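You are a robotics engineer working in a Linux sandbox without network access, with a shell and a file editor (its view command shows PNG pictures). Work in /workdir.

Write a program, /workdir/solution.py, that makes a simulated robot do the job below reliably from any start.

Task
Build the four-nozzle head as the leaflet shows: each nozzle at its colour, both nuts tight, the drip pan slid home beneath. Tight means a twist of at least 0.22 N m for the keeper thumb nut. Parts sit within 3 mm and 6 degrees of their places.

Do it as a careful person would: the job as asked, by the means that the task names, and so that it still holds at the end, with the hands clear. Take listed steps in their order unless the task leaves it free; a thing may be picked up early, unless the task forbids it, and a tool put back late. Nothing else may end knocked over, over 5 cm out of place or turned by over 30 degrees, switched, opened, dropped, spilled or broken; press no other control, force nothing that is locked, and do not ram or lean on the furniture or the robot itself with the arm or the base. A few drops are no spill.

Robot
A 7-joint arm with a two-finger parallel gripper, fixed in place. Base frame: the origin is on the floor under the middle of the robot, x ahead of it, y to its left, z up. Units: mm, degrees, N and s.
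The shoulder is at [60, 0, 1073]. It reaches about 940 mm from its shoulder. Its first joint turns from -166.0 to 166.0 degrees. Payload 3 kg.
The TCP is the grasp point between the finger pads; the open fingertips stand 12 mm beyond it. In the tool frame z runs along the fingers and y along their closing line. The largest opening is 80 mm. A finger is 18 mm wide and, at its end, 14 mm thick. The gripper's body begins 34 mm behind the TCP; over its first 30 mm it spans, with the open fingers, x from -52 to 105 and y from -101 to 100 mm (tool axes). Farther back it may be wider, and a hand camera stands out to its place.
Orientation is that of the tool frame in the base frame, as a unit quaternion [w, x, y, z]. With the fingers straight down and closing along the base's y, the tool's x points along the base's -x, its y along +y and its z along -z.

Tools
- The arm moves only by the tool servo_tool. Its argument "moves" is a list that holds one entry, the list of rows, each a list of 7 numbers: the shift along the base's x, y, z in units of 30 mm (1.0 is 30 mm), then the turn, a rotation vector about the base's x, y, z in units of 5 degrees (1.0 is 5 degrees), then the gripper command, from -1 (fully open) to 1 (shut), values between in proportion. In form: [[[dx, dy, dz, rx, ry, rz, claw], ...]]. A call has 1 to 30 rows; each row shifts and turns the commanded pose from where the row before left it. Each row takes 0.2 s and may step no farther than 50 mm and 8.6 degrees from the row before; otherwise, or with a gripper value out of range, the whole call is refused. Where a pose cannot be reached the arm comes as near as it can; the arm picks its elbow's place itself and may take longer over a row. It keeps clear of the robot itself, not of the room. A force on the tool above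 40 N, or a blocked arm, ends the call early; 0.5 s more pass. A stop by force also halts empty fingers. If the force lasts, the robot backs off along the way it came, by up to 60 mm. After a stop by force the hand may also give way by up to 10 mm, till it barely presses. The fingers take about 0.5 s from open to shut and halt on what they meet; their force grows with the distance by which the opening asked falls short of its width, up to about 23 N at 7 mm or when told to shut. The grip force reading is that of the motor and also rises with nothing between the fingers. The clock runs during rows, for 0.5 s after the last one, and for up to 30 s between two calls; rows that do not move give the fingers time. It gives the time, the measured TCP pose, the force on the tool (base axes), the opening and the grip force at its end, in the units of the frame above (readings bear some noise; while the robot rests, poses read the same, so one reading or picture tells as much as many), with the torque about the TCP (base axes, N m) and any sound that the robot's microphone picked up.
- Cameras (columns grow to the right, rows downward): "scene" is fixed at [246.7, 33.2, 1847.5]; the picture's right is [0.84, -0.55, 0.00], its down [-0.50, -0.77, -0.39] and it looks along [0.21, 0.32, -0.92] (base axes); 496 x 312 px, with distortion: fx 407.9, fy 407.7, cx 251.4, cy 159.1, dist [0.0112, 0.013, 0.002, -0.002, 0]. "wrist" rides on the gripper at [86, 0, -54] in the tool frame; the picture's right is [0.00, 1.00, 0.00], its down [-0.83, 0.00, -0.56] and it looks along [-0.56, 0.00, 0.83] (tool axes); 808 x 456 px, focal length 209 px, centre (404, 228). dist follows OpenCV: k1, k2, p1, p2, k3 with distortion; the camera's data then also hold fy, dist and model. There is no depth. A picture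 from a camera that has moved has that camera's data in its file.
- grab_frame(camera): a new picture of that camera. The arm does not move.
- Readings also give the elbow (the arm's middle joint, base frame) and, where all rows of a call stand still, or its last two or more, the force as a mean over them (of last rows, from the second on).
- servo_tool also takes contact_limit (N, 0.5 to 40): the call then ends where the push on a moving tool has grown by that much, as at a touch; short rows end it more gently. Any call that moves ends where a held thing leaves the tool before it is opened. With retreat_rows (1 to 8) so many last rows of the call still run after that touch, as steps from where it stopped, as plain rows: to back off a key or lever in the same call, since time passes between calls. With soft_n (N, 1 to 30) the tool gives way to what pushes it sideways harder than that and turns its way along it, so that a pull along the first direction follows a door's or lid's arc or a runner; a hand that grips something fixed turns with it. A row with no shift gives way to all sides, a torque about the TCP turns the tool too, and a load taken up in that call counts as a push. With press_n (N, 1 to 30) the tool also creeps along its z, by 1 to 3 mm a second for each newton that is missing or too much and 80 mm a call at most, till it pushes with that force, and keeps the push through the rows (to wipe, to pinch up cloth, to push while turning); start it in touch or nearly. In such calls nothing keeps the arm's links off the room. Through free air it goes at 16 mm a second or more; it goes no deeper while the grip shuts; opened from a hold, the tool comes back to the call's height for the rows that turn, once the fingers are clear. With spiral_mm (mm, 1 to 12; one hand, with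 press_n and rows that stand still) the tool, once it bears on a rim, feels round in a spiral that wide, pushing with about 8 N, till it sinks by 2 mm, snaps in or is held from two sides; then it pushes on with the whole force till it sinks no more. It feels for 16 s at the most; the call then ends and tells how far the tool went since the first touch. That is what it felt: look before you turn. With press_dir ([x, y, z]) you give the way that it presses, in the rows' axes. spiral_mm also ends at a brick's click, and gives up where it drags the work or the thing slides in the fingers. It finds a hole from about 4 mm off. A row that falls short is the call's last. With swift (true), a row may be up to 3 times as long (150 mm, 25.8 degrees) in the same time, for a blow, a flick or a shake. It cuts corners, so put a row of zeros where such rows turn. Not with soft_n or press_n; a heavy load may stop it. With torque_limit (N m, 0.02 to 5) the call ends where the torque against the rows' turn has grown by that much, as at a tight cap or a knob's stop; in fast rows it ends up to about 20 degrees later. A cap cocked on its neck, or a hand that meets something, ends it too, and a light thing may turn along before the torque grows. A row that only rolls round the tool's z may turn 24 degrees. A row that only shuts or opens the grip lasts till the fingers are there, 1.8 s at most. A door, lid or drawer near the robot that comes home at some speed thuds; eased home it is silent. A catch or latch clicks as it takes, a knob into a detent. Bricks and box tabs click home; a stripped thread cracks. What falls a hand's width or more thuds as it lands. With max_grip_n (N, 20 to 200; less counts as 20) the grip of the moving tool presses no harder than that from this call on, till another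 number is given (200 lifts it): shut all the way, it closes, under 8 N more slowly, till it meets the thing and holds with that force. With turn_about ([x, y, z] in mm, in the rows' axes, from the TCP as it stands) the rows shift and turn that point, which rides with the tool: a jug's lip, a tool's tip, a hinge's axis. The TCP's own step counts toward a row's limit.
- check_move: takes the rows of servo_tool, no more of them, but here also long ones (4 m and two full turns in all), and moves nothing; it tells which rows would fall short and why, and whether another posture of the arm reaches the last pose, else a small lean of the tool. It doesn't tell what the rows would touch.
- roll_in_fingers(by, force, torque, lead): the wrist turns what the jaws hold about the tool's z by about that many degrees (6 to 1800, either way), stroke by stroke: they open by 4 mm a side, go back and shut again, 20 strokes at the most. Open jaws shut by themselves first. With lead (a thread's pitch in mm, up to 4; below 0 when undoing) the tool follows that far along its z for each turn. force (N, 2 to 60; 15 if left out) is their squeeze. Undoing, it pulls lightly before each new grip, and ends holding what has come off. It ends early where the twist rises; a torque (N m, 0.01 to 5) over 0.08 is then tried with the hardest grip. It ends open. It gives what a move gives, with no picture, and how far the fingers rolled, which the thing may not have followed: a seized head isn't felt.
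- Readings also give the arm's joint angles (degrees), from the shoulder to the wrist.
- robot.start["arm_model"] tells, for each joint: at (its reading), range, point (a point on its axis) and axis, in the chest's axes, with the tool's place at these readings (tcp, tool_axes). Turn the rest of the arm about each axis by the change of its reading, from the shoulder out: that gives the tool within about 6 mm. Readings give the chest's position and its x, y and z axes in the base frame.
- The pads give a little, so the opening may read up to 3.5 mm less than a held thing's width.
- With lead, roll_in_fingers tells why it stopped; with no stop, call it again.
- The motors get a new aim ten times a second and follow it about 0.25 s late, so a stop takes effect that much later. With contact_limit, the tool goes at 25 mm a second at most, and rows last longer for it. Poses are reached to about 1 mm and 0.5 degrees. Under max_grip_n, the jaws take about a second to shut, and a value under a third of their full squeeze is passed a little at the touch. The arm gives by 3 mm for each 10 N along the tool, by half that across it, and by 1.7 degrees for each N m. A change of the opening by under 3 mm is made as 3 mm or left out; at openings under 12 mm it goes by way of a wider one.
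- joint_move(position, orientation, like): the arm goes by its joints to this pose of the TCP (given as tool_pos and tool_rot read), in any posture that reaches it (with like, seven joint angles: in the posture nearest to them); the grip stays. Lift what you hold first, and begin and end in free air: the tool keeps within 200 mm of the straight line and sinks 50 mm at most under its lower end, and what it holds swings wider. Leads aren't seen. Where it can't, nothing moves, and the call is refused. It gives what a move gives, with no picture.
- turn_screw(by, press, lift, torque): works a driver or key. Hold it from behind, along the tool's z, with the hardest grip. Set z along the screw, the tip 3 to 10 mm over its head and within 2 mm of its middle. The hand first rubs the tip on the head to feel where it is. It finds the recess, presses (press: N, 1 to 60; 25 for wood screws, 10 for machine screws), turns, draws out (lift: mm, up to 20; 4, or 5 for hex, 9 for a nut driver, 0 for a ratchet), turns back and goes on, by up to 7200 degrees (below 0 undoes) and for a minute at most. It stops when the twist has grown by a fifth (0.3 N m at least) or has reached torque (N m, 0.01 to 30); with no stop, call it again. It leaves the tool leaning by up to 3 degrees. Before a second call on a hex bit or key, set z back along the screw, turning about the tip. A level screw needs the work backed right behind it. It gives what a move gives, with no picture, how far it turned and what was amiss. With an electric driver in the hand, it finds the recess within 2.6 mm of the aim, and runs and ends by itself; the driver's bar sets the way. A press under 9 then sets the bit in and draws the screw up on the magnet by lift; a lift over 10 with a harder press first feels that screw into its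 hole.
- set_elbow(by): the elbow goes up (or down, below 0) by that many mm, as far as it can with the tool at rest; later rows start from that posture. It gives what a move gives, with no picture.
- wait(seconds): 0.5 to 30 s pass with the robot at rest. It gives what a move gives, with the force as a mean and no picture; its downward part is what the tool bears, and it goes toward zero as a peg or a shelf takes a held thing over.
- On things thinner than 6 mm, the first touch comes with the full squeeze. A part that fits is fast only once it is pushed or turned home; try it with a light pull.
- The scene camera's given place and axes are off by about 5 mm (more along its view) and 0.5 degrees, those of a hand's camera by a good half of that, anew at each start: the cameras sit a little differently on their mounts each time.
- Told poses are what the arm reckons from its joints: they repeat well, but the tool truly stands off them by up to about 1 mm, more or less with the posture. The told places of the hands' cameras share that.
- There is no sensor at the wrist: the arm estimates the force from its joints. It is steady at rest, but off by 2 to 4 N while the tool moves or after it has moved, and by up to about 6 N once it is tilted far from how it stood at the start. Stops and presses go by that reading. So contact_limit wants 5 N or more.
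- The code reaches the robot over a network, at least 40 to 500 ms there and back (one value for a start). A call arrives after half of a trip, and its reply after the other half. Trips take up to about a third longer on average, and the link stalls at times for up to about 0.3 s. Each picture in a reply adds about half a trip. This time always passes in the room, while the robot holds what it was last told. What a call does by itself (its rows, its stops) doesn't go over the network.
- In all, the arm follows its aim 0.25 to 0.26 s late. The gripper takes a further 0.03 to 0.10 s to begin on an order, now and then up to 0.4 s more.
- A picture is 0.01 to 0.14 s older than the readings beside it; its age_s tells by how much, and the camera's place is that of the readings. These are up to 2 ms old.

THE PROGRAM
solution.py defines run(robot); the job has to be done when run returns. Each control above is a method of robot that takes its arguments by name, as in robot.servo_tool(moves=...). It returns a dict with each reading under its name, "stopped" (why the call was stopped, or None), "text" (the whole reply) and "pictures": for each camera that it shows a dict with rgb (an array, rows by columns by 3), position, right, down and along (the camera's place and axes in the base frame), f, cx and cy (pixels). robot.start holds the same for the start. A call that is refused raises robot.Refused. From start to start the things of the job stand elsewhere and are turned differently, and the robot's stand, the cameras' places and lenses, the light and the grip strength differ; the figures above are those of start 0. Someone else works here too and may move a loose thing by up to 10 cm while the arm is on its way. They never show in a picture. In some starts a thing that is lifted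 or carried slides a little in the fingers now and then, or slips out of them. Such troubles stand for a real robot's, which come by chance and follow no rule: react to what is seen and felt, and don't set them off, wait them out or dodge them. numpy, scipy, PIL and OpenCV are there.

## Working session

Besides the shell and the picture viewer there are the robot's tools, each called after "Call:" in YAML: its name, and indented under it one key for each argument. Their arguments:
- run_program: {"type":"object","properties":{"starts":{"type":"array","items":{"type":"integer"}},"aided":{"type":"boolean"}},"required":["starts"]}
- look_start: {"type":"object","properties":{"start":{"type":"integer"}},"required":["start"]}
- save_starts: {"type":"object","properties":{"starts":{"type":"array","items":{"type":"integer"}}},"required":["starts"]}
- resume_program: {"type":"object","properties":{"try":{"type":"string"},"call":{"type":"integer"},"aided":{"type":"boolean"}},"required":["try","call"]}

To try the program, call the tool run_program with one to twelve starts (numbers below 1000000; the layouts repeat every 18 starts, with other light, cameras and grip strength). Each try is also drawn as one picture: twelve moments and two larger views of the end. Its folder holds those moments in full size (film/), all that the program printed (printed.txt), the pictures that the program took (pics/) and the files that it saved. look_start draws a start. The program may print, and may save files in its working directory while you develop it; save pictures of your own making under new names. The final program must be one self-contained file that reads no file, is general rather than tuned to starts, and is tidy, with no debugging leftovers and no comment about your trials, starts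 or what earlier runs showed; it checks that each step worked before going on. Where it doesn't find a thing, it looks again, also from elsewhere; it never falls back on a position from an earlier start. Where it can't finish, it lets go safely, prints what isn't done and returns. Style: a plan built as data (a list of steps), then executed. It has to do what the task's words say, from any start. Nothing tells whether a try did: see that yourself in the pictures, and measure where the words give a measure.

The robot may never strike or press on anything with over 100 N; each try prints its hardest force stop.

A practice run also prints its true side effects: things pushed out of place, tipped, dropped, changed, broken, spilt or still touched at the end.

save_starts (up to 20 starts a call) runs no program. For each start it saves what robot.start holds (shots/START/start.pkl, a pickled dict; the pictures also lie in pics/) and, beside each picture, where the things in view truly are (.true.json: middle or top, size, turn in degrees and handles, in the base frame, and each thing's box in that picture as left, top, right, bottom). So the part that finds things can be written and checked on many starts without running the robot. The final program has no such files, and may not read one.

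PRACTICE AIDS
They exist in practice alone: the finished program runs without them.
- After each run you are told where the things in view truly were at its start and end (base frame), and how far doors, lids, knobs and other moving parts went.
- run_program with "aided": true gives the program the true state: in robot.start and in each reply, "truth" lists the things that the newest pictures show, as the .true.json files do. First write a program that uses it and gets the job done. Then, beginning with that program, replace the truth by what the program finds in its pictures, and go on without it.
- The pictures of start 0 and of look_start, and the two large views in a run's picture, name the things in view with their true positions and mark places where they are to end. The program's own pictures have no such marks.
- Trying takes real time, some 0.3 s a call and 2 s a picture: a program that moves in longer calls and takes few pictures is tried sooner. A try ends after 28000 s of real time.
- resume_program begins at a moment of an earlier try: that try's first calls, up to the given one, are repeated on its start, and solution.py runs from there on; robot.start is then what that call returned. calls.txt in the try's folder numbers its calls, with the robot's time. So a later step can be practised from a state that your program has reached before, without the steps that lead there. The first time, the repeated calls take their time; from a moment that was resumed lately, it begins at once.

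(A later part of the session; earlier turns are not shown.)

```bash
cd /workdir; ls; wc src/*.py; cat src/a_geometry.py src/b_vision.py
```

```text
__pycache__
dev
pics
runs
shots
solution.py
src
start0
tmp
  344  2011 14821 src/a_geometry.py
  241  1616 13095 src/b_vision.py
  153   742  6150 src/c_arm.py
  218  1496 12465 src/d_bench.py
  316  2350 17957 src/e_plan.py
  317  1810 16515 src/f_job.py
  235  1381 12307 src/g_build.py
 1824 11406 93310 total
"""Builds the four-nozzle head: pan, bushes, nozzles, spacers, keeper bar, thumb nuts.

The hand camera finds every part by matching a model of its edges to the pictures. Each move is
checked against a model of the bench before it is made, and each step is checked once it is done.
Units are mm, degrees and N. A pose is a 4 x 4 matrix in the base frame.
"""
import copy
import functools
import itertools
from collections import namedtuple

import cv2
import numpy as np
from scipy.spatial.transform import Rotation

# ---------------------------------------------------------------- geometry

TABLE = 740.0
UP = np.array([0.0, 0.0, 1.0])
FAR = 30.0


def turn(axis, degrees):
    return Rotation.from_euler(axis, degrees, degrees=True).as_matrix()


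def pose(position=(0, 0, 0), rotation=np.eye(3)):
    T = np.eye(4)
    T[:3, :3], T[:3, 3] = rotation, position
    return T


def flat(x, y, yaw=0.0, z=TABLE):
    return pose((x, y, z), turn("z", yaw))


def inverse(T):
    return pose(-T[:3, :3].T @ T[:3, 3], T[:3, :3].T)


def apply(T, points):
    return np.asarray(points, float) @ T[:3, :3].T + T[:3, 3]


def shifted(T, offset):
    return pose(T[:3, 3] + offset, T[:3, :3])


def nudged(T, step, pivot):
    """T moved by step: a shift, then a rotation vector in degrees about the pivot."""
    R = Rotation.from_rotvec(step[3:], degrees=True).as_matrix()
    return pose(R @ (T[:3, 3] - pivot) + pivot + step[:3], R @ T[:3, :3])


def rotation_onto(a, b):
    """The least rotation that turns the direction a onto b."""
    return Rotation.align_vectors([b], [a])[0].as_matrix()


def unit(v):
    return v / (np.linalg.norm(v, axis=-1, keepdims=True) + 1e-12)


def bearing(v):
    return float(np.degrees(np.arctan2(v[1], v[0])))


def towards(degrees):
    return np.array([np.cos(np.radians(degrees)), np.sin(np.radians(degrees)), 0.0])


def angle(a, b):
    return float(np.degrees(np.arccos(np.clip(unit(a) @ unit(b), -1, 1))))


def wrapped(degrees):
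    return (degrees + 180.0) % 360.0 - 180.0


def apart(a, b):
    """The horizontal distance between two points."""
    return float(np.hypot(a[0] - b[0], a[1] - b[1]))


class Block:
    """A box, or the upright cylinder in it, placed by the pose of its middle."""

    def __init__(self, T, half, is_round=False):
        self.T, self.half, self.is_round = T, np.asarray(half, float), is_round

    def placed(self, T):
        return Block(T @ self.T, self.half, self.is_round)

    def distance(self, points):
        local = (points - self.T[:3, 3]) @ self.T[:3, :3]
        q = np.abs(local) - self.half
        if self.is_round:
            q = np.stack([np.hypot(local[..., 0], local[..., 1]) - self.half[0], q[..., 2]], -1)
        return np.linalg.norm(np.maximum(q, 0), axis=-1) + np.minimum(q.max(-1), 0)

    def hides(self, points, eye, grow):
        """Which of the points lie behind the box, grown by so much, as seen from the eye."""
        back = inverse(self.T)
        start = apply(back, eye)
        way = apply(back, points) - start + 1e-9
        a, b = (-self.half - grow - start) / way, (self.half + grow - start) / way
        enter, leave = np.minimum(a, b).max(-1), np.maximum(a, b).min(-1)
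        return (enter < leave) & (enter < 1) & (leave > 0)

    def skin(self, spacing=np.inf):
        """Points over the surface; without a spacing, just enough to span its outline."""
        ticks = [np.linspace(-h, h, 2 + int(2 * h / spacing)) for h in self.half]
        if self.is_round:
            around = np.linspace(0, 2 * np.pi, 16, endpoint=False)
            local = [(self.half[0] * np.cos(a), self.half[0] * np.sin(a), z)
                     for a in around for z in ticks[2]]
        else:
            local = np.array(list(itertools.product(*ticks)))
            local = local[(np.abs(local) >= self.half - 1e-6).any(1)]
        return apply(self.T, local)


def box(x, y, z):
    """A block from its spans; a single number spans that far to both sides."""
    spans = np.array([(-s, s) if np.isscalar(s) else s for s in (x, y, z)], float)
    return Block(pose(spans.mean(1)), np.abs(spans[:, 1] - spans[:, 0]) / 2)


def post(radius, z, x=0.0):
    return Block(pose((x, 0, np.mean(z))), (radius, radius, (z[1] - z[0]) / 2), True)


def line(a, b, spacing=6.0):
    """Points along an edge, with their tangents."""
    a, b = np.array(a, float), np.array(b, float)
    n = max(3, int(np.linalg.norm(b - a) / spacing))
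    return a + ((np.arange(n) + 0.5) / n)[:, None] * (b - a), np.tile(unit(b - a), (n, 1))


def ring(radius, z, x=0.0, n=24):
    a = np.linspace(0, 2 * np.pi, n, endpoint=False)
    points = np.c_[x + radius * np.cos(a), radius * np.sin(a), np.full(n, z)]
    return points, unit(np.roll(points, -1, 0) - np.roll(points, 1, 0))


def rectangle(x, y, z):
    y0, y1 = (-y, y) if np.isscalar(y) else y
    corners = [(-x, y0, z), (x, y0, z), (x, y1, z), (-x, y1, z)]
    return [line(corners[i - 1], corners[i]) for i in range(4)]


def joined(edges):
    return tuple(np.vstack(column) for column in zip(*edges))


class Shape:
    """A thing made of blocks, with the edges and the plan (see search) by which it is recognised."""

    def __init__(self, name, blocks, edges=(), plan=(), colour="any"):
        self.name, self.blocks, self.plan, self.colour = name, blocks, plan, colour
        self.fixed_edges = joined(edges) if edges else None
        self.hulls, self.spins = [block.skin() for block in blocks], [np.eye(4)]
        self.skin = np.vstack([block.skin(12) for block in blocks])
        self.low, self.high = self.skin.min(0), self.skin.max(0)
        self.middle = (self.low + self.high) / 2
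        self.core = np.vstack([0.75 * block.skin(12) + 0.25 * block.T[:3, 3] for block in blocks])

    def gap(self, points):
        """The least distance to points given in the shape's own frame, up to FAR."""
        near = points[((points > self.low - FAR) & (points < self.high + FAR)).all(1)]
        return min(FAR, *(b.distance(near).min() for b in self.blocks)) if len(near) else FAR

    def edges(self, eye):
        """The edge points and tangents that an eye, given in the shape's own frame, can see."""
        points, tangents = self.fixed_edges
        seen = ~np.any([b.hides(points, eye, -1.0) for b in self.blocks], 0)
        return points[seen], tangents[seen]


class Turned(Shape):
    """A round thing given by its profile of (z, radius, depth of five lobes), and its bore.

    spot is the (z, radius) of a ball inside it that shows its colour, seam those of a colour's border.
    """

    def __init__(self, name, profile, spot, colour, bore=None, seam=None):
        self.profile = np.array([(*p, 0.0)[:3] for p in profile], float)
        self.profile[:, 0] += 1e-3 * np.arange(len(profile))
        self.spot, self.bore, self.seam = spot, bore, seam
        self.sections = [(a, b) for a, b in zip(self.profile, self.profile[1:]) if b[0] - a[0] > 0.1]
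        blocks = [post(max(a[1], b[1]), (a[0], b[0])) for a, b in self.sections]
        super().__init__(name, blocks, (), [(spot[0], colour, [post(spot[1], (-9, 9))])], colour)
        self.hulls = [np.vstack([self.section(end[0], 20)[0] for end in ends]) for ends in self.sections]
        self.spins = [flat(0, 0, yaw, 0) for yaw in ((0, 24, 48) if self.profile[:, 2].any() else (0,))]

    def resting(self, lean):
        """Its pose on a level top, spot over the origin, with its axis leaning so far towards x."""
        R = turn("y", lean)
        lowest = (self.profile[:, 0] * R[2, 2] - self.profile[:, 1] * abs(R[2, 0])).min()
        return pose((-R[0, 2] * self.spot[0], 0, -lowest), R)

    def leans(self):
        """The leans at which it can come to rest: one for each long side of its outline's hull."""
        outline = np.vstack([self.profile[:, :2], self.profile[:, :2] * (1, -1)])
        hull = cv2.convexHull(np.float32(outline))[:, 0]
        sides = [b - a for a, b in zip(hull, np.roll(hull, -1, 0))
                 if np.linalg.norm(b - a) > 0.15 * np.ptp(outline[:, 0])]
        leans = {round(angle(np.array([-side[1], side[0]]), np.array([1.0, 0]))) for side in sides}
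        return sorted(leans if np.ptp(outline[:len(self.profile), 1]) else leans - {180})

    def radius(self, z, around):
        heights, radii, lobes = self.profile.T
        return (np.interp(z, heights, radii)
                - np.interp(z, heights, lobes) * (1 - np.cos(5 * around)) / 2)

    def section(self, z, n=40):
        return ring(self.radius(z, np.linspace(0, 2 * np.pi, n, endpoint=False)), z, n=n)

    def contains(self, points):
        x, y, z = np.moveaxis(points, -1, 0)
        return ((np.hypot(x, y) < self.radius(z, np.arctan2(y, x)) - 0.12)
                & (z > self.profile[0, 0] + 0.1) & (z < self.profile[-1, 0] - 0.1))

    def edges(self, eye):
        """The outline as seen from the eye, and the near halves of the bore's rim and of the seam."""
        edges = [self.section(z) for z in self.profile[:, 0]]
        if np.hypot(eye[0], eye[1]) > 1.5 * self.profile[:, 1].max():
            for a, b in self.sections:
                if b[0] - a[0] > 3:
                    ends = [self.section(z, 120)[0] for z in (a[0], b[0])]
                    sideways = [np.cross(unit((e - eye) * (1, 1, 0)), eye)[:, 2] for e in ends]
                    for pick in (np.argmin, np.argmax):
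                        edges.append(line(*(e[pick(s)] for e, s in zip(ends, sideways)), 2.5))
        points, tangents = joined(edges)
        steps = np.r_[0.5:4:0.5, 4:20:1.0, 20:130:3.0]
        sight = points[:, None] + np.r_[-steps, steps][:, None] * unit(eye - points)[:, None]
        outline = ~self.contains(sight).any(1)
        edges = [(points[outline], tangents[outline])]
        rims = [(z, self.bore) for z, side in ((self.profile[0, 0], -1), (self.profile[-1, 0], 1))
                if self.bore and side * unit(eye - (0, 0, z))[2] > 0.25]
        for z, radius in rims + [self.seam] * bool(self.seam):
            points, tangents = ring(radius, z)
            near = points[:, :2] @ eye[:2] > radius ** 2
            edges.append((points[near], tangents[near]))
        return joined(edges)


# ---------------------------------------------------------------- the parts and the hand

HOLES = (-90.0, -30.0, 30.0, 90.0)
STUDS = (-145.0, 145.0)
PLATE_TOP, BRIDGE_TOP, STUD_TOP = 10.0, 110.0, 145.0
CADDY_TOP, SLOTS = 80.0, (-75.0, -25.0, 25.0, 75.0)

FRAME = Shape(
    "frame",
    [box(165, (-78, 45.5), (0, PLATE_TOP)), box(165, 22, (98, BRIDGE_TOP)), box(128, (31, 37), (PLATE_TOP, 18))]
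    + [box((122 * s, 128 * s), (-38, 31), (PLATE_TOP, 18)) for s in (-1, 1)]
    + [post(10, (PLATE_TOP, 98), x) for x in STUDS] + [post(4, (BRIDGE_TOP, STUD_TOP), x) for x in STUDS],
    rectangle(164.9, 22.1, BRIDGE_TOP) + rectangle(164.5, (-77.9, 45.4), 9.1)
    + [ring(12.15, BRIDGE_TOP, x) for x in HOLES],
    [(9, "any", [box(165, (-78, 45), 9)]), (105, "any", [box(165, 22, 9)])])
KEEPER = Shape(
    "keeper bar", [box(163, 18, (0, 10))],
    rectangle(162.9, 18.15, 10) + [ring(11, 10, x) for x in HOLES] + [ring(4.3, 10, x, 12) for x in STUDS],
    [(8, "any", [box(163, 18, 9)])])
PAN = Shape(
    "drip pan", [box(120, 28, (0, 18)), box(6, (-64, -28), (0, 22))],
    rectangle(119.8, 28, 17.8) + rectangle(119.5, 27.5, 0.6) + rectangle(6.15, (-63.7, -29), 21.6)
    + [line((x, y, 1), (x, y, 17), 4) for x in (-119.7, 119.7) for y in (-27.7, 27.7)]
    + [line((x, -63.7, 1), (x, -63.7, 21), 4) for x in (-6, 6)],
    [(15, "any", [box(120, 28, 9), box(6, (-64, -28), 9)])])
CADDY = Shape(
    "caddy", [box(102, 22, (66, CADDY_TOP)), box(108, 40, (0, 3))]
    + [box((92 * s, 102 * s), 22, (3, 66)) for s in (-1, 1)],
    rectangle(101.8, 21.8, CADDY_TOP) + rectangle(107.5, 40.2, 3),
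    [(2, "any", [box(108, 40, 9)]), (78, "any", [box(102, 22, 9)]),
     (125, "cap", [post(9, (-9, 9), x) for x in SLOTS])])
LEAFLET = Shape(
    "leaflet", [box(211, (0, 304), (-3, 0)).placed(pose(rotation=turn("x", 60.6))), box(211, (0, 193), (0, 3)),
                box(211, (145, 193), (0, 130))],
    [line(a, b, 14) for a, b in itertools.pairwise(
        [(-211, 0, 1), (211, 0, 1), (211, 149.5, 265), (-211, 149.5, 265), (-211, 0, 1)])],
    [(2, "any", [box(211, (0, 190), 9)]), (130, "any", [box(211, (73, 150), 9)])])
BUSH = Turned("guide bush", [(0, 11.2), (14.5, 12.3), (14.5, 17.1), (24, 17.1)], (16, 15), "grey", bore=8.3)
SPACER = Turned("spacer", [(0, 11.1), (15, 11.1)], (8, 10), "orange", bore=4.4)
NUT = Turned("thumb nut", [(0, 8.2), (13, 8.2), (13, 16.3, 2.8), (24, 16.1, 2.8)], (16, 14), "black")
NOZZLE_BODY = [(-47, 6.25), (0, 6.25), (0, 14), (4.7, 14), (4.7, 8.8), (24, 8.8), (24, 9.3), (53, 9.3), (56, 6.5)]
NOZZLES = {colour: Turned(f"{colour} nozzle", [(-72.5, tip), (-50, tip), *NOZZLE_BODY], (38, 9), colour,
                          seam=(24, 9.3))
           for colour, tip in (("yellow", 2.5), ("red", 3.5), ("green", 4.5), ("blue", 5.5))}
APRON = Shape("way in for the pan", [box(124, (-88, -70), (0, 60)), box(32, (-126, -70), (0, 60))])
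SURROUNDS = box(165, 126, (0, 60))

SHOULDER = np.array([60.0, 0.0, 1073.0])
FINGERTIP = 12.0
CAMERA = pose((86.3, 0, -54.0), turn("y", -34.1) @ turn("z", 90))
PALM = [box(22, 101, (-50, -34)), box(31, 101, (-100, -50)), box((-52, -28), 18, (-86, -46)),
        box((30, 78), 6, (-100, -66)), box(13, 13, (-24, 3)).placed(CAMERA),
        post(45, (-160, -100)), box(40, (-90, 0), (-142, -100)), box(12, (40, 106), (-120, -90)),
        post(60, (-265, -160))]
WRIST = Shape("wrist", [post(54, (-56, 100)), post(46, (100, 128))])


def fingers(opening):
    y = opening / 2
    return [box(9, (s * (y + a), s * (y + b)), z) for s in (-1, 1)
            for a, b, z in ((0, 14.5, (-5, FINGERTIP)), (8, 20, (-13, -5)), (12, 26.5, (-34, -13)))]


@functools.cache
def hand_shape(opening):
    return Shape("hand", PALM + fingers(opening))


SURE = 0.42


class Thing:
    """Something on the bench: loose until it is built in, confirmed once found again where it was."""

    def __init__(self, shape, T, loose=True):
        self.shape, self.T, self.loose, self.confirmed = shape, T, loose, False

    @property
    def middle(self):
        return apply(self.T, self.shape.middle)

    @property
    def footing(self):
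        """The height of what it rests on."""
        lowest = apply(self.T, self.shape.skin)[:, 2].min()
        return max([lowest] + [TABLE + top for top in (0, PLATE_TOP, BRIDGE_TOP) if TABLE + top < lowest + 4])

    @property
    def sure(self):
        """The share of matching edges that proves it to be there; less for polished steel and fallen parts."""
        return 0.3 if self.shape in NOZZLES.values() or abs(self.T[2, 2]) < 0.97 else SURE

    @property
    def blocks(self):
        return [block.placed(self.T) for block in self.shape.blocks]


# ---------------------------------------------------------------- pictures

MAT_TINT = np.array([0.26, 0.11])


class View:
    """One picture with the place of its camera; mount corrects where the hand camera sits."""

    def __init__(self, picture, opening=None, mount=np.eye(4)):
        self.focal = np.array([picture["f"], picture.get("fy", picture["f"])])
        self.centre = np.array([picture["cx"], picture["cy"]], float)
        rgb = np.asarray(picture["rgb"])
        if picture.get("dist") is not None:
            lens = np.array([[self.focal[0], 0, self.centre[0]], [0, self.focal[1], self.centre[1]], [0, 0, 1]])
            rgb = cv2.undistort(rgb, lens, np.asarray(picture["dist"], float))
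        self.image = cv2.GaussianBlur(rgb.astype(np.float32), (0, 0), 0.7)
        self.size = rgb.shape[:2]
        axes = np.array([picture["right"], picture["down"], picture["along"]], float).T
        self.told = pose(picture["position"], Rotation.from_matrix(axes).as_matrix())
        self.on_hand = opening is not None
        self.tool = self.told @ inverse(CAMERA)
        self.hand = [b.placed(self.tool) for b in PALM[:2] + fingers(opening)] if self.on_hand else []
        self.remount(mount)
        self.open = ~self.paint([b.skin() for b in self.hand], 4)
        self.colours = self.sort_colours()
        self.mat = cv2.erode(np.uint8(self.colours["mat"] & self.open), np.ones((9, 9)))
        self.table = np.zeros(self.size, np.uint8)
        if self.mat.any():
            cv2.fillConvexPoly(self.table, cv2.convexHull(cv2.findNonZero(self.mat)), 1)

    def remount(self, mount):
        self.T = self.told @ mount if self.on_hand else self.told
        self.eye = self.T[:3, 3]

    def sort_colours(self):
        """Masks of the bench's colours, with the white balance and the brightness taken from the mat."""
        smooth = cv2.GaussianBlur(self.image, (0, 0), 0.6) + 6
        red, green, blue = np.moveaxis(np.log(smooth), -1, 0)
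        a, b = green - red, green - blue
        greenish = self.open & (a > 0.2) & (a < 0.45) & (b > -0.03) & (b < 0.2)
        if greenish.sum() > 300:
            a, b = a - np.median(a[greenish]) + MAT_TINT[0], b - np.median(b[greenish]) + MAT_TINT[1]
        light = green - np.median(green[greenish if greenish.sum() > 300 else self.open])
        black = light < -0.85
        mat = (np.hypot(a - MAT_TINT[0] - 0.02, b - MAT_TINT[1] - 0.01) < 0.145) & ~black
        caps = {"red": (a < -0.45) & (b < 0.35) & (b > -0.45), "yellow": (a > -0.3) & (a < 0.08) & (b > 0.5),
                "green": (a > 0.55) & (b > 0.27), "blue": (b < -0.4) & (a > 0.15)}
        return {**caps, "cap": np.any(list(caps.values()), 0), "mat": mat, "any": ~mat,
                "grey": (np.abs(a) < 0.25) & (np.abs(b) < 0.3) & ~mat & (light > -0.45),
                "black": black & (np.abs(a) < 0.45) & (b < 0.35) & (b > -0.55),
                "orange": (a < -0.3) & (b > 0.4) & (b > -0.6 * a)}

    def project(self, points):
        local = (np.asarray(points, float) - self.eye) @ self.T[:3, :3]
        return self.centre + self.focal * local[..., :2] / np.maximum(local[..., 2:], 1.0)

    def rays(self, pixels):
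        xy = (np.asarray(pixels, float) - self.centre) / self.focal
        return np.concatenate([xy, np.ones_like(xy[..., :1])], -1) @ self.T[:3, :3].T

    def on_level(self, pixels, z):
        rays = self.rays(pixels)
        return self.eye + rays * (z - self.eye[2]) / np.minimum(rays[..., 2:], -1e-3)

    def shows(self, points, blocks=(), grow=-1.2):
        """Which points are in the picture and behind neither the hand nor the blocks, grown by so much."""
        u, v = np.moveaxis(self.project(points), -1, 0)
        seen = (u > 4) & (u < self.size[1] - 5) & (v > 4) & (v < self.size[0] - 5)
        for block in self.hand:
            seen &= ~block.hides(points, self.eye, 0.7)
        for block in blocks:
            seen &= ~block.hides(points, self.eye, grow)
        return seen

    def paint(self, hulls, grow=0):
        """The mask that groups of points cover with their convex hulls."""
        mask = np.zeros(self.size, np.uint8)
        for points in hulls:
            ahead = (points - self.eye) @ self.T[:3, 2] > 5
            if ahead.sum() > 2:
                pixels = np.clip(self.project(points[ahead]), -8000, 8000)
                cv2.fillConvexPoly(mask, cv2.convexHull(np.round(pixels * 8).astype(np.int32)), 1, shift=3)
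        if grow:
            mask = cv2.dilate(mask, cv2.getStructuringElement(cv2.MORPH_ELLIPSE, (2 * grow + 1,) * 2))
        return mask > 0

    def silhouette(self, things, grow=0, above=0.0):
        """The mask that things cover with what stands higher than a level."""
        hulls = [apply(thing.T, hull) for thing in things for hull in thing.shape.hulls]
        return self.paint([np.maximum(h, (-np.inf, -np.inf, above)) for h in hulls if h[:, 2].max() > above], grow)

    def sample(self, image, pixels):
        pixels = np.clip(pixels, -9999, 9999).astype(np.float32)
        return cv2.remap(image, pixels[..., 0], pixels[..., 1], cv2.INTER_LINEAR)

    def share(self, colour, points):
        """The share of the points at which the picture shows this colour."""
        return float(self.sample(np.float32(self.colours[colour]), self.project(points)[None]).mean())

    def tint(self, point, beside):
        """The logarithms of green over red and green over blue at a point, less those of a grey beside it."""
        red, green, blue = np.log(self.sample(self.image, self.project([[point, beside]]))[0].T + 6)
        return -np.diff([green - red, green - blue])[:, 0]

    def edges_of(self, shape, T, blocks=()):
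        """The points of a shape's edges that show, and the edges' normals in the picture."""
        points, tangents = shape.edges(apply(inverse(T), self.eye))
        points, tangents = apply(T, points), tangents @ T[:3, :3].T
        seen = self.shows(points, blocks)
        points = points[seen]
        along = unit(self.project(points + 0.3 * tangents[seen]) - self.project(points))
        return points, along[:, ::-1] * (-1, 1)

    def match(self, points, normals, reach):
        """How far along its normal each point lies from a picture edge; NaN where there is none."""
        steps = np.arange(-reach - 0.75, reach + 0.76, 0.25)
        across = self.project(points)[:, None] + steps[:, None] * normals[:, None]
        along = (normals[:, ::-1] * (1, -1))[:, None]
        profile = sum(self.sample(self.image, across + k * along) for k in (-1, 0, 1)) / 3
        slope = cv2.GaussianBlur(np.linalg.norm(profile[:, 4:] - profile[:, :-4], axis=2), (7, 1), 1.5,
                                 borderType=cv2.BORDER_REPLICATE)
        before, here, after = slope[:, :-2], slope[:, 1:-1], slope[:, 2:]
        offsets = steps[3:-3] + 0.125 * (before - after) / np.minimum(before - 2 * here + after, -1e-6)
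        peaks = (here >= before) & (here > after) & (here > 5)
        worth = np.where(peaks, np.sqrt(here) * np.exp(-0.5 * (steps[3:-3] / reach) ** 2), 0)
        best = (np.arange(len(points)), worth.argmax(1))
        return np.where(peaks[best], offsets[best], np.nan)

    def contrasts(self, points, normals, shifts):
        """For each shift of the edge points, how many of them then lie on a step in the picture."""
        pixels = self.project(points + shifts[:, None])
        before, after = (self.sample(self.image, pixels + side * normals) for side in (-1.2, 1.2))
        return np.minimum(np.linalg.norm(after - before, axis=-1) / 25, 1).sum(1)

    def sensitivity(self, points, normals):
        """Pixels along the normals for each mm that the points move."""
        local = (points - self.eye) @ self.T[:3, :3]
        scaled = normals * self.focal / local[:, 2:]
        return np.c_[scaled, -(scaled * local[:, :2]).sum(1) / local[:, 2]] @ self.T[:3, :3].T


Fit = namedtuple("Fit", "T support count")
ON_TABLE = (30, 30, 0.5, 0, 0, 30)


def robust_step(rows, errors, spread, offset, scale):
    """Least squares that ignores stray matches, with a prior of this spread about the offset."""
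    free = spread > 0
    prior = np.diag(1 / spread[free] ** 2)
    rows, step = rows[:, free], np.zeros(len(spread))
    for width in (3 * scale, 2 * scale, scale, scale, scale):
        weights = 1 / (1 + ((errors - rows @ step[free]) / width) ** 2) ** 2 / (2.5 * scale) ** 2
        step[free] = np.linalg.solve(rows.T @ (rows * weights[:, None]) + prior,
                                     rows.T @ (errors * weights) - prior @ offset[free])
    return step


def fit(shape, T, views, spread=ON_TABLE, blocks=(), reaches=(5, 3, 2, 1.5), heading=0.0, mount=None):
    """Moves a pose till the shape's edges lie on those of the pictures.

    spread says how far it may go, along and about level axes with x towards the heading. Given a
    mount, the hand camera's seat is adjusted too, in place. support is the share of matching edges.
    """
    spread = np.r_[spread, [5, 5, 5, 0.6, 0.6, 0.6] if mount is not None else []].astype(float)
    offset, axes = np.zeros(len(spread)), turn("z", heading)
    for reach in (*reaches, None):
        pivot, rows, errors = apply(T, shape.middle), [], []
        for view in views:
            points, normals = view.edges_of(shape, T, blocks)
            if len(points):
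                pull = view.sensitivity(points, normals)
                columns = [pull @ axes, np.radians(np.cross(points - pivot, pull)) @ axes]
                if mount is not None:
                    columns += [-pull @ view.T[:3, :3],
                                -np.radians(np.cross(points - view.eye, pull)) @ view.T[:3, :3]]
                rows.append(np.hstack(columns))
                errors.append(view.match(points, normals, reach or 1.5))
        if not rows:
            return Fit(T, 0.0, 0)
        rows, errors = np.vstack(rows), np.concatenate(errors)
        found = np.isfinite(errors)
        if reach is None:
            return Fit(T, float(np.mean(np.abs(np.where(found, errors, 9)) < 0.7)), len(errors))
        step = robust_step(rows[found], errors[found], spread, offset, max(0.6, reach / 3))
        offset += step
        T = nudged(T, np.r_[axes @ step[:3], axes @ step[3:6]], pivot)
        if mount is not None:
            mount[:] = mount @ nudged(np.eye(4), step[6:], np.zeros(3))
            for view in views:
                view.remount(mount)


def slide(shape, T, views, blocks):
    """The pose near T, shifted on its level, whose edges lie best on those of the pictures, and its score."""
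    shifts = grid_about((0, 0), 32).reshape(-1, 3) / 2
    edges = [(view, *view.edges_of(shape, T, blocks)) for view in views]
    scores = sum((view.contrasts(points, normals, shifts) for view, points, normals in edges if len(points)),
                 np.zeros(len(shifts))) / (sum(len(points) for _, points, _ in edges) + 15)
    return scores.max(), shifted(T, shifts[scores.argmax()])


CELL = 4.0


def grid_about(middle, reach):
    ticks = np.arange(-(reach // CELL), reach // CELL + 1) * CELL
    return np.stack([*np.meshgrid(ticks + middle[0], ticks + middle[1]), np.zeros((len(ticks),) * 2)], -1)


def levelled(views, masks, usable, points):
    """Each picture's vote at these points: 1 in its mask, -1 outside it, 0 where it can't tell."""
    return np.array([view.sample(np.float32((mask * 2.0 - 1) * ok), view.project(points))
                     for view, mask, ok in zip(views, masks, usable)])


def search(plan, views, usable, grid, allowed, yaws, count):
    """The likeliest places of a thing, with scores up to 1, found by sliding its plan over the bench.

    The plan lists (height, colour, blocks): at that height they show that colour, with mat around.
    """
    scores = np.zeros((len(yaws), *grid.shape[:2]), np.float32)
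    for height, colour, blocks in plan:
        points = grid + (TABLE + height) * UP
        votes = levelled(views, [v.colours[colour] for v in views], usable, points)
        body = np.where(allowed, votes.sum(0) / np.maximum(np.abs(votes).sum(0), 1), np.float32(-0.5))
        votes = levelled(views, [v.colours["mat"] for v in views], usable, points)
        mat = np.where(votes.max(0) > 0, votes.max(0), votes.min(0))
        patch = grid_about((0, 0), 24 + max(np.linalg.norm(b.skin()[:, :2], axis=1).max() for b in blocks))
        for score, yaw in zip(scores, yaws):
            distance = np.min([b.distance(patch @ turn("z", yaw)) for b in blocks], 0)
            for image, kernel, weight in ((body, distance < -2, 0.65), (mat, abs(distance - 12) < 7, 0.35)):
                score += cv2.filter2D(image, -1, np.float32(kernel * weight / kernel.sum()),
                                      borderType=cv2.BORDER_CONSTANT)
    best, places = scores.max(0) / len(plan), []
    for _ in range(count):
        i, j = np.unravel_index(best.argmax(), best.shape)
        places.append((float(best[i, j]), flat(*grid[i, j, :2], yaws[scores[:, i, j].argmax()])))
        best[np.linalg.norm(grid - grid[i, j], axis=-1) < 28] = -1
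    return places
```

```bash
cd /workdir; cat src/c_arm.py src/d_bench.py
```

```text
# ---------------------------------------------------------------- the arm

class Trouble(Exception):
    """An attempt went wrong; the step may be tried again."""


class Dropped(Trouble):
    """The part has left the fingers."""


def stance(position, heading, tilt=0.0):
    """Where the hand stands: its TCP, the way its camera faces, and its fingers' lean that way."""
    midway = bearing(position - SHOULDER) + 45
    return np.array([*position, midway + wrapped(heading - midway), tilt], float)


def tool(s):
    return pose(s[:3], turn("z", s[3]) @ turn("y", 180 - s[4]))


def stance_of(T):
    heading = bearing(T[:3, 1]) - 90
    return stance(T[:3, 3], heading, bearing((-T[2, 2], T[:3, 2] @ towards(heading))))


def moved(s, offset):
    return s + np.r_[offset, 0, 0]


def between(a, b, step, degrees):
    """Evenly spaced stances from just after a up to b."""
    n = max(1.0, np.linalg.norm(b[:3] - a[:3]) / step, np.linalg.norm(b[3:] - a[3:]) / degrees)
    return list(np.linspace(a, b, int(np.ceil(n)) + 1)[1:])


def wrist_of(s):
    """The wrist's pose with the elbow up, and how much room the joints then have (1 is ample)."""
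    pointing = tool(s)[:3, 2]
    flange = s[:3] - 207 * pointing - SHOULDER
    azimuth = bearing(flange)
    radial = towards(azimuth)
    outward = unit(radial - (radial @ pointing) * pointing)
    span = flange - 88 * outward
    length = np.linalg.norm(span)
    bend = np.degrees(np.arccos(min(1, (length ** 2 + 393 ** 2 - 327 ** 2) / (2 * 393 * length)))) + 12
    wrist_bend = bearing((span @ radial, span[2])) - bend - bearing((pointing @ radial, pointing[2]))
    room = min((712 - length) / 25, (length - 208) / 60, (wrapped(wrist_bend) + 24) / 20,
               (156 - abs(s[3] - azimuth - 45)) / 20)
    return pose(SHOULDER + span, np.c_[outward, pointing, np.cross(outward, pointing)]), room


class Arm:
    """Moves the hand and keeps track of the pose that the robot was last told to hold."""

    def __init__(self, robot):
        self.robot, self.claw, self.mount = robot, 80.0, np.eye(4)
        self.read(robot.start)

    def read(self, reply):
        w, x, y, z = reply["tool_rot"]
        self.reply = reply
        self.T = self.aim = pose(reply["tool_pos"], Rotation.from_quat((x, y, z, w)).as_matrix())
        self.force, self.opening = np.array(reply["force"]), reply["opening"]

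    @property
    def stance(self):
        return stance_of(self.aim)

    def call(self, control, **arguments):
        try:
            self.read(getattr(self.robot, control)(**arguments))
        except self.robot.Refused as refusal:
            raise Trouble(f"the robot refused a move: {refusal}") from refusal
        return self.reply["stopped"]

    def follow(self, stances, **options):
        """Runs one row for each stance. Returns why the arm stopped early, or None."""
        for first in range(0, len(stances), 30):
            rows, aim = [], self.aim
            for s in stances[first:first + 30]:
                T = tool(s)
                spin = Rotation.from_matrix(T[:3, :3] @ aim[:3, :3].T).as_rotvec(degrees=True)
                rows.append([*((T[:3, 3] - aim[:3, 3]) / 30).tolist(), *(spin / 5).tolist(), 1 - self.claw / 40])
                aim = T
            stopped = self.call("servo_tool", moves=[rows], **options)
            if stopped and "left the tool" in stopped:
                raise Dropped("the part slipped out of the fingers")
            if stopped or "out of reach" in self.reply["text"]:
                return stopped or "out of reach"
            if "press_n" not in options:
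                self.aim = aim
        return None

    def move(self, *stances, step=45.0, **options):
        path = [self.stance]
        for s in stances:
            path += between(path[-1], s, step, min(7.5, step))
        stopped = self.follow(path[1:], **options)
        if stopped:
            raise Trouble(f"the arm was stopped: {stopped}")

    def rise(self, height):
        self.move(moved(self.stance, height * UP), step=18)

    def settle(self, s):
        """Goes to a stance slowly, and makes up for what the arm still stands off it."""
        self.move(s, step=8)
        error = s[:3] - self.T[:3, 3]
        if 0.7 < np.linalg.norm(error) < 4:
            self.aim = shifted(self.aim, -0.7 * error)
            self.move(s, step=8)

    def reckon(self):
        """In free air: starts anew from the measured pose, should the aim have strayed from it."""
        if np.linalg.norm(self.aim[:3, 3] - self.T[:3, 3]) > 1.8:
            self.aim = self.T

    def advance(self, s, way):
        """Goes gently to a stance, and along the way a little past it, till the hand bears on something.

        Returns how far short of the stance that was.
        """
        if not self.follow(between(self.stance, moved(s, -1.5 * way), 8, 5), contact_limit=12):
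            free = self.force
            for depth in (0.5, 2.0, 3.5, 5.0):
                self.move(moved(s, depth * way), step=2)
                note("advance", depth, (self.aim[:3, 3] - self.T[:3, 3]) @ way, (free - self.force) @ way)
                if (self.aim[:3, 3] - self.T[:3, 3]) @ way > 1.0 or (free - self.force) @ way > 5:
                    break
        return float((s[:3] - self.T[:3, 3]) @ way)

    def turn_back(self, heading, wrist):
        """Turns the hand back to a heading, at which its last joint had this reading, the way it came."""
        s, near = self.stance, heading + wrist - self.reply["joint angles"][6]
        s[3] = near + wrapped(s[3] - near)
        self.follow(between(s, np.r_[s[:3], heading, 0], 45, 7.5))

    def ease(self):
        """Takes the load off whatever the hand bears on."""
        self.move(np.r_[self.T[:3, 3], self.stance[3:]], step=3)

    def grip(self, opening):
        self.claw = float(np.clip(opening, 0, 80))
        self.follow([self.stance])

    def look(self):
        picture = self.robot.grab_frame(camera="wrist")["pictures"]["wrist"]
        return View(picture, self.opening, self.mount)

    def scene(self):
        return View(self.robot.grab_frame(camera="scene")["pictures"]["scene"])


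# ---------------------------------------------------------------- the bench

STOCK = {FRAME: 1, PAN: 1, KEEPER: 1, CADDY: 1, LEAFLET: 1, **{n: 1 for n in NOZZLES.values()},
         BUSH: 4, SPACER: 2, NUT: 2}


class Bench:
    """What stands where, as last seen."""

    def __init__(self):
        self.things, self.lost, self.grid, self.inland = [], [], None, None

    def all(self, shape):
        return [thing for thing in self.things if thing.shape is shape]

    def loose(self, shape):
        return [thing for thing in self.all(shape) if thing.loose]

    def missing(self):
        return [shape for shape, count in STOCK.items() if len(self.all(shape)) < count]

    def others(self, *things):
        return [thing for thing in self.things if thing not in things]

    def blocks(self, *but):
        return [block for thing in self.others(*but) for block in thing.blocks]

    def outline(self, views):
        """Maps the table top, as each cell's distance from its edge."""
        points = np.vstack([view.on_level(np.argwhere(view.mat)[::7, ::-1], TABLE) for view in views])
        points = points[np.linalg.norm(points - SHOULDER, axis=1) < 1400]
        if len(points) < 200:
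            raise Trouble("the bench's mat is not in sight")
        middle = (points.min(0) + points.max(0)) / 2
        self.grid = grid_about(middle, 780)
        top = np.zeros(self.grid.shape[:2], np.uint8)
        cv2.fillConvexPoly(top, cv2.convexHull(np.int32((points - self.grid[0, 0])[:, :2] / CELL)), 1)
        inside, outside = (cv2.distanceTransform(mask, cv2.DIST_L2, 3) for mask in (top, 1 - top))
        self.inland = CELL * (inside - outside)

    def from_edge(self, points):
        cells = np.clip(np.int32(np.round((points - self.grid[0, 0])[..., :2] / CELL)), 0, len(self.grid) - 1)
        return self.inland[cells[..., 1], cells[..., 0]]

    def lose(self, thing):
        """Strikes a thing off, and notes where to begin looking for it."""
        self.things = self.others(thing)
        self.lost = [other for other in self.lost if other is not thing] + [thing]

    def strike_off(self, views, but=None):
        """Loses the loose things in whose place the pictures show bare mat. Returns whether any."""
        gone = []
        for thing, view in itertools.product(self.others(but), views):
            if thing.loose and not thing.confirmed and thing not in gone:
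                core = apply(thing.T, thing.shape.core)
                near = np.linalg.norm(core - view.eye, axis=1) < 380
                seen = core[near & view.shows(core, self.blocks(thing), 3)]
                if (len(seen) > len(core) / 3 and view.share("mat", seen) > 0.5 and thing.sure >
                        fit(thing.shape, thing.T, [view], (3, 3, 0, 0, 0, 3), reaches=(2,)).support):
                    note("gone", thing.shape.name, thing.T, view.share("mat", seen))
                    gone.append(thing)
        for thing in gone:
            self.lose(thing)
        return bool(gone)

    def take_stock(self, views, shapes=STOCK, fallen=False):
        """Looks in the pictures for whatever is not accounted for, if need be in any resting pose."""
        for shape in shapes:
            if shape in NOZZLES.values():
                self.find_in_caddy(shape, views)
            if shape in self.missing():
                if isinstance(shape, Turned) and (fallen or shape in NOZZLES.values()):
                    self.find_fallen(shape, views)
                else:
                    self.find(shape, views, fallen)
        for old in self.lost:
            for thing in self.loose(old.shape):
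                thing.confirmed |= apart(thing.middle, old.middle) < 5
        self.lost = [thing for thing in self.lost if thing.shape in self.missing()]

    def admit(self, shape, T):
        """Books a find, unless all of its kind are accounted for or it is one of them seen again."""
        thing = Thing(shape, T, shape not in (FRAME, LEAFLET))
        if shape in self.missing() and all(np.linalg.norm(thing.middle - t.middle) > 20 for t in self.all(shape)):
            self.things.append(thing)

    def find(self, shape, views, fallen):
        """Finds things that stand on the table by their plan; a fallen one may be leaning on something."""
        usable = [view.open & ~view.silhouette(self.things, 2) for view in views]
        yaws = [0] if isinstance(shape, Turned) else np.arange(0, 360 if shape in (FRAME, PAN) else 180, 5)
        if shape is LEAFLET and self.all(FRAME):
            yaws = bearing(self.all(FRAME)[0].T[:3, 0]) + np.arange(-40, 41, 4)
        found, wanted = [], STOCK[shape] - len(self.all(shape))
        for score, T in search(shape.plan, views, usable, self.grid, self.inland > -20, yaws, wanted + 3):
            if score > 0.3 and (shape is LEAFLET or apart(T[:3, 3], SHOULDER) < 960):
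                result = fit(shape, T, views, blocks=self.blocks(), reaches=(8, 5, 3, 2))
                if fallen and shape in (KEEPER, PAN) and result.support < 0.75:
                    leaning = fit(shape, result.T, views, (30, 30, 15, 10, 10, 30), self.blocks(),
                                  (16, 12, 8, 5, 3, 2))
                    result = leaning if leaning.support > max(0.6, result.support + 0.15) else result
                found.append((score + 0.4 * result.support, result.T))
                note("found", shape.name, round(score, 2), round(result.support, 2), result.T)
        for worth, T in sorted(found, key=lambda entry: -entry[0]):
            if worth > 0.65:
                self.admit(shape, T)

    def find_in_caddy(self, shape, views):
        for caddy, x in itertools.product(self.all(CADDY), SLOTS):
            T = caddy.T @ pose((x, 0, CADDY_TOP))
            cap = apply(T, [(0, 0, z) for z in (46, 49, 52)])
            shares = [view.share(shape.colour, cap) for view in views if view.shows(cap).all()]
            if not self.all(shape) and shares and np.mean(shares) > 0.4:
                self.things.append(Thing(shape, T))

    def likely_spots(self, shape, views, usable):
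        """Places on the table and on the frame where a part's colour shows; for a grey one, the frame's tops."""
        frame = self.all(FRAME)[0]
        plate, bridge = frame.blocks[:2]
        over_bridge = bridge.distance(self.grid + (TABLE + BRIDGE_TOP) * UP) < 8
        in_reach = (self.inland > -8) & (np.linalg.norm((self.grid - SHOULDER)[..., :2], axis=-1) < 960)
        tries = [(0, 13, in_reach, 8), (BRIDGE_TOP, 13, over_bridge, 2)]
        if shape in NOZZLES.values():
            tries.append((0, shape.spot[0] - shape.low[2], in_reach, 2))
        for level, height, allowed, count in tries:
            plan = [(level + height, shape.colour, [post(shape.spot[1], (-9, 9))])]
            unhidden = [ok & ~view.silhouette(self.things, 0, TABLE + level + height + 15)
                        for view, ok in zip(views, usable)]
            for score, spot in search(plan, views, unhidden, self.grid, allowed, [0], count):
                if score > 0.15:
                    on_plate = plate.distance(spot[:3, 3] + 5 * UP) < 0
                    yield shifted(spot, max(level, PLATE_TOP * on_plate) * UP)
        for x in range(-150, 151, 30) if shape is BUSH else ():
            for y, z in ((0, BRIDGE_TOP), (-62, PLATE_TOP), (-30, PLATE_TOP), (35, PLATE_TOP)):
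                if z == BRIDGE_TOP or y < -50 or abs(x) > 140:
                    yield frame.T @ pose((x, y, z))

    def find_fallen(self, shape, views):
        """Finds a round part in whichever resting pose fits the pictures best."""
        alike = [t for t in self.things if shape is BUSH or t.shape.colour == shape.colour]
        usable, blocks = [view.open & ~view.silhouette(alike, 2) for view in views], self.blocks()
        bare = [view.table & ~view.silhouette(self.things) for view in views]
        leans, step, support, count = shape.leans(), 15, 0.6, 70
        if shape in NOZZLES.values():
            leans, step, support, count = (0, 82, 89, 96, 103), 3, 0.45, 250
        for spot in self.likely_spots(shape, views, usable):
            near = post(2.5 * shape.spot[1] + 10, (0, 30)).placed(spot).skin()
            patches = [view.paint([near]) & view.colours[shape.colour] & ok for view, ok in zip(views, usable)]
            overlap, fits = functools.partial(self.overlap, shape, views, patches, bare), []
            for lean in leans:
                lying = 0 < lean < 180
                yaws = range(0, 360, step) if lying else [0]
                poses = [spot @ flat(0, 0, yaw, 0) @ shape.resting(lean) for yaw in yaws]
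                slid = [slide(shape, T, views, blocks) for T in sorted(poses, key=overlap)[-12:]]
                spread = (4, 4, 3, 10 * (lying and shape is NUT), 3 * lying, 8)
                fits += [fit(shape, T @ spin, views, spread, blocks, heading=bearing(T[:3, 2]))
                         for score, T in sorted(slid, key=lambda entry: entry[0])[-4:] if score > 0.5
                         for spin in shape.spins]
            on_bridge = spot[2, 3] > TABLE + BRIDGE_TOP - 5
            yielding = [thing for thing in self.things if thing.loose or on_bridge and thing.shape is FRAME]
            fits = [found for found in fits if found.count > count and found.support > support
                    and self.gap(shape, found.T, yielding) > -4]
            best = max(fits, key=lambda found: found.support + overlap(found.T), default=None)
            note(*(("fallen", shape.name, spot[2, 3] - TABLE, best.T, best.support, best.count, np.array([overlap(best.T)]), max(slide(shape, best.T, views, blocks)[0], 0)) if best else ("#",)))
            if best and overlap(best.T) > 0.6:
                self.admit(shape, best.T)
            if shape not in self.missing():
                return

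    @staticmethod
    def overlap(shape, views, patches, bare, T):
        """How well a shape at this pose covers the patches of its colour and keeps off the mat, up to 1.

        Only where the table should be bare does it tell much that no mat shows.
        """
        hulls, shared, either = [apply(T, hull) for hull in shape.hulls], 0, 0
        for view, patch, table in zip(views, patches, bare):
            drawn = view.paint(hulls) & view.open
            shared += np.where((table | patch)[drawn], 1.0, 0.65) @ view.colours["any"][drawn]
            either += np.count_nonzero(drawn | patch & table)
        return shared / max(either, 1)

    def free_spots(self, part, room, count):
        """Places within easy reach with so much bare table around them, the nearest to the part first."""
        points = self.grid[::6, ::6].reshape(-1, 3) + (TABLE + 8) * UP
        reach = np.hypot(*(points - SHOULDER)[:, :2].T)
        points = points[(reach > 380) & (reach < 690) & (self.from_edge(points) > 70)]
        blocks = self.blocks(part) + [SURROUNDS.placed(self.all(FRAME)[0].T)]
        gaps = np.min([block.distance(points + h * UP) - h / 2 for block in blocks for h in (0, 90)], 0)
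        gaps = np.minimum(gaps, self.from_edge(points))
        cost = np.hypot(*(points - part.middle)[:, :2].T) + 12 * np.maximum(room - gaps, 0)
        spots = []
        for point in points[np.argsort(cost)]:
            if len(spots) < count and all(apart(point, spot) > 45 for spot in spots):
                spots.append(point)
        return spots

    def gap(self, shape, T, but=()):
        """The least distance between a shape at this pose and the things on the bench, up to FAR."""
        least = FAR
        for thing in self.others(*but):
            to_shape = inverse(T) @ thing.T
            spans = np.linalg.norm(shape.high - shape.low) + np.linalg.norm(thing.shape.high - thing.shape.low)
            if np.linalg.norm(apply(to_shape, thing.shape.middle) - shape.middle) < spans / 2 + FAR:
                least = min(least, shape.gap(apply(to_shape, thing.shape.skin)),
                            thing.shape.gap(apply(inverse(to_shape), shape.skin)))
        return least

    def clearance(self, s, opening, but=(), least_room=0.0):
        """How far the hand at this stance is from everything; far below zero if out of reach."""
        T = tool(s)
        wrist, room = wrist_of(s)
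        if room < least_room:
            return -FAR
        hand = hand_shape(round(opening))
        return min(self.gap(hand, T, but), self.gap(WRIST, wrist, but),
                   apply(T, hand.skin)[:, 2].min() - TABLE)
```

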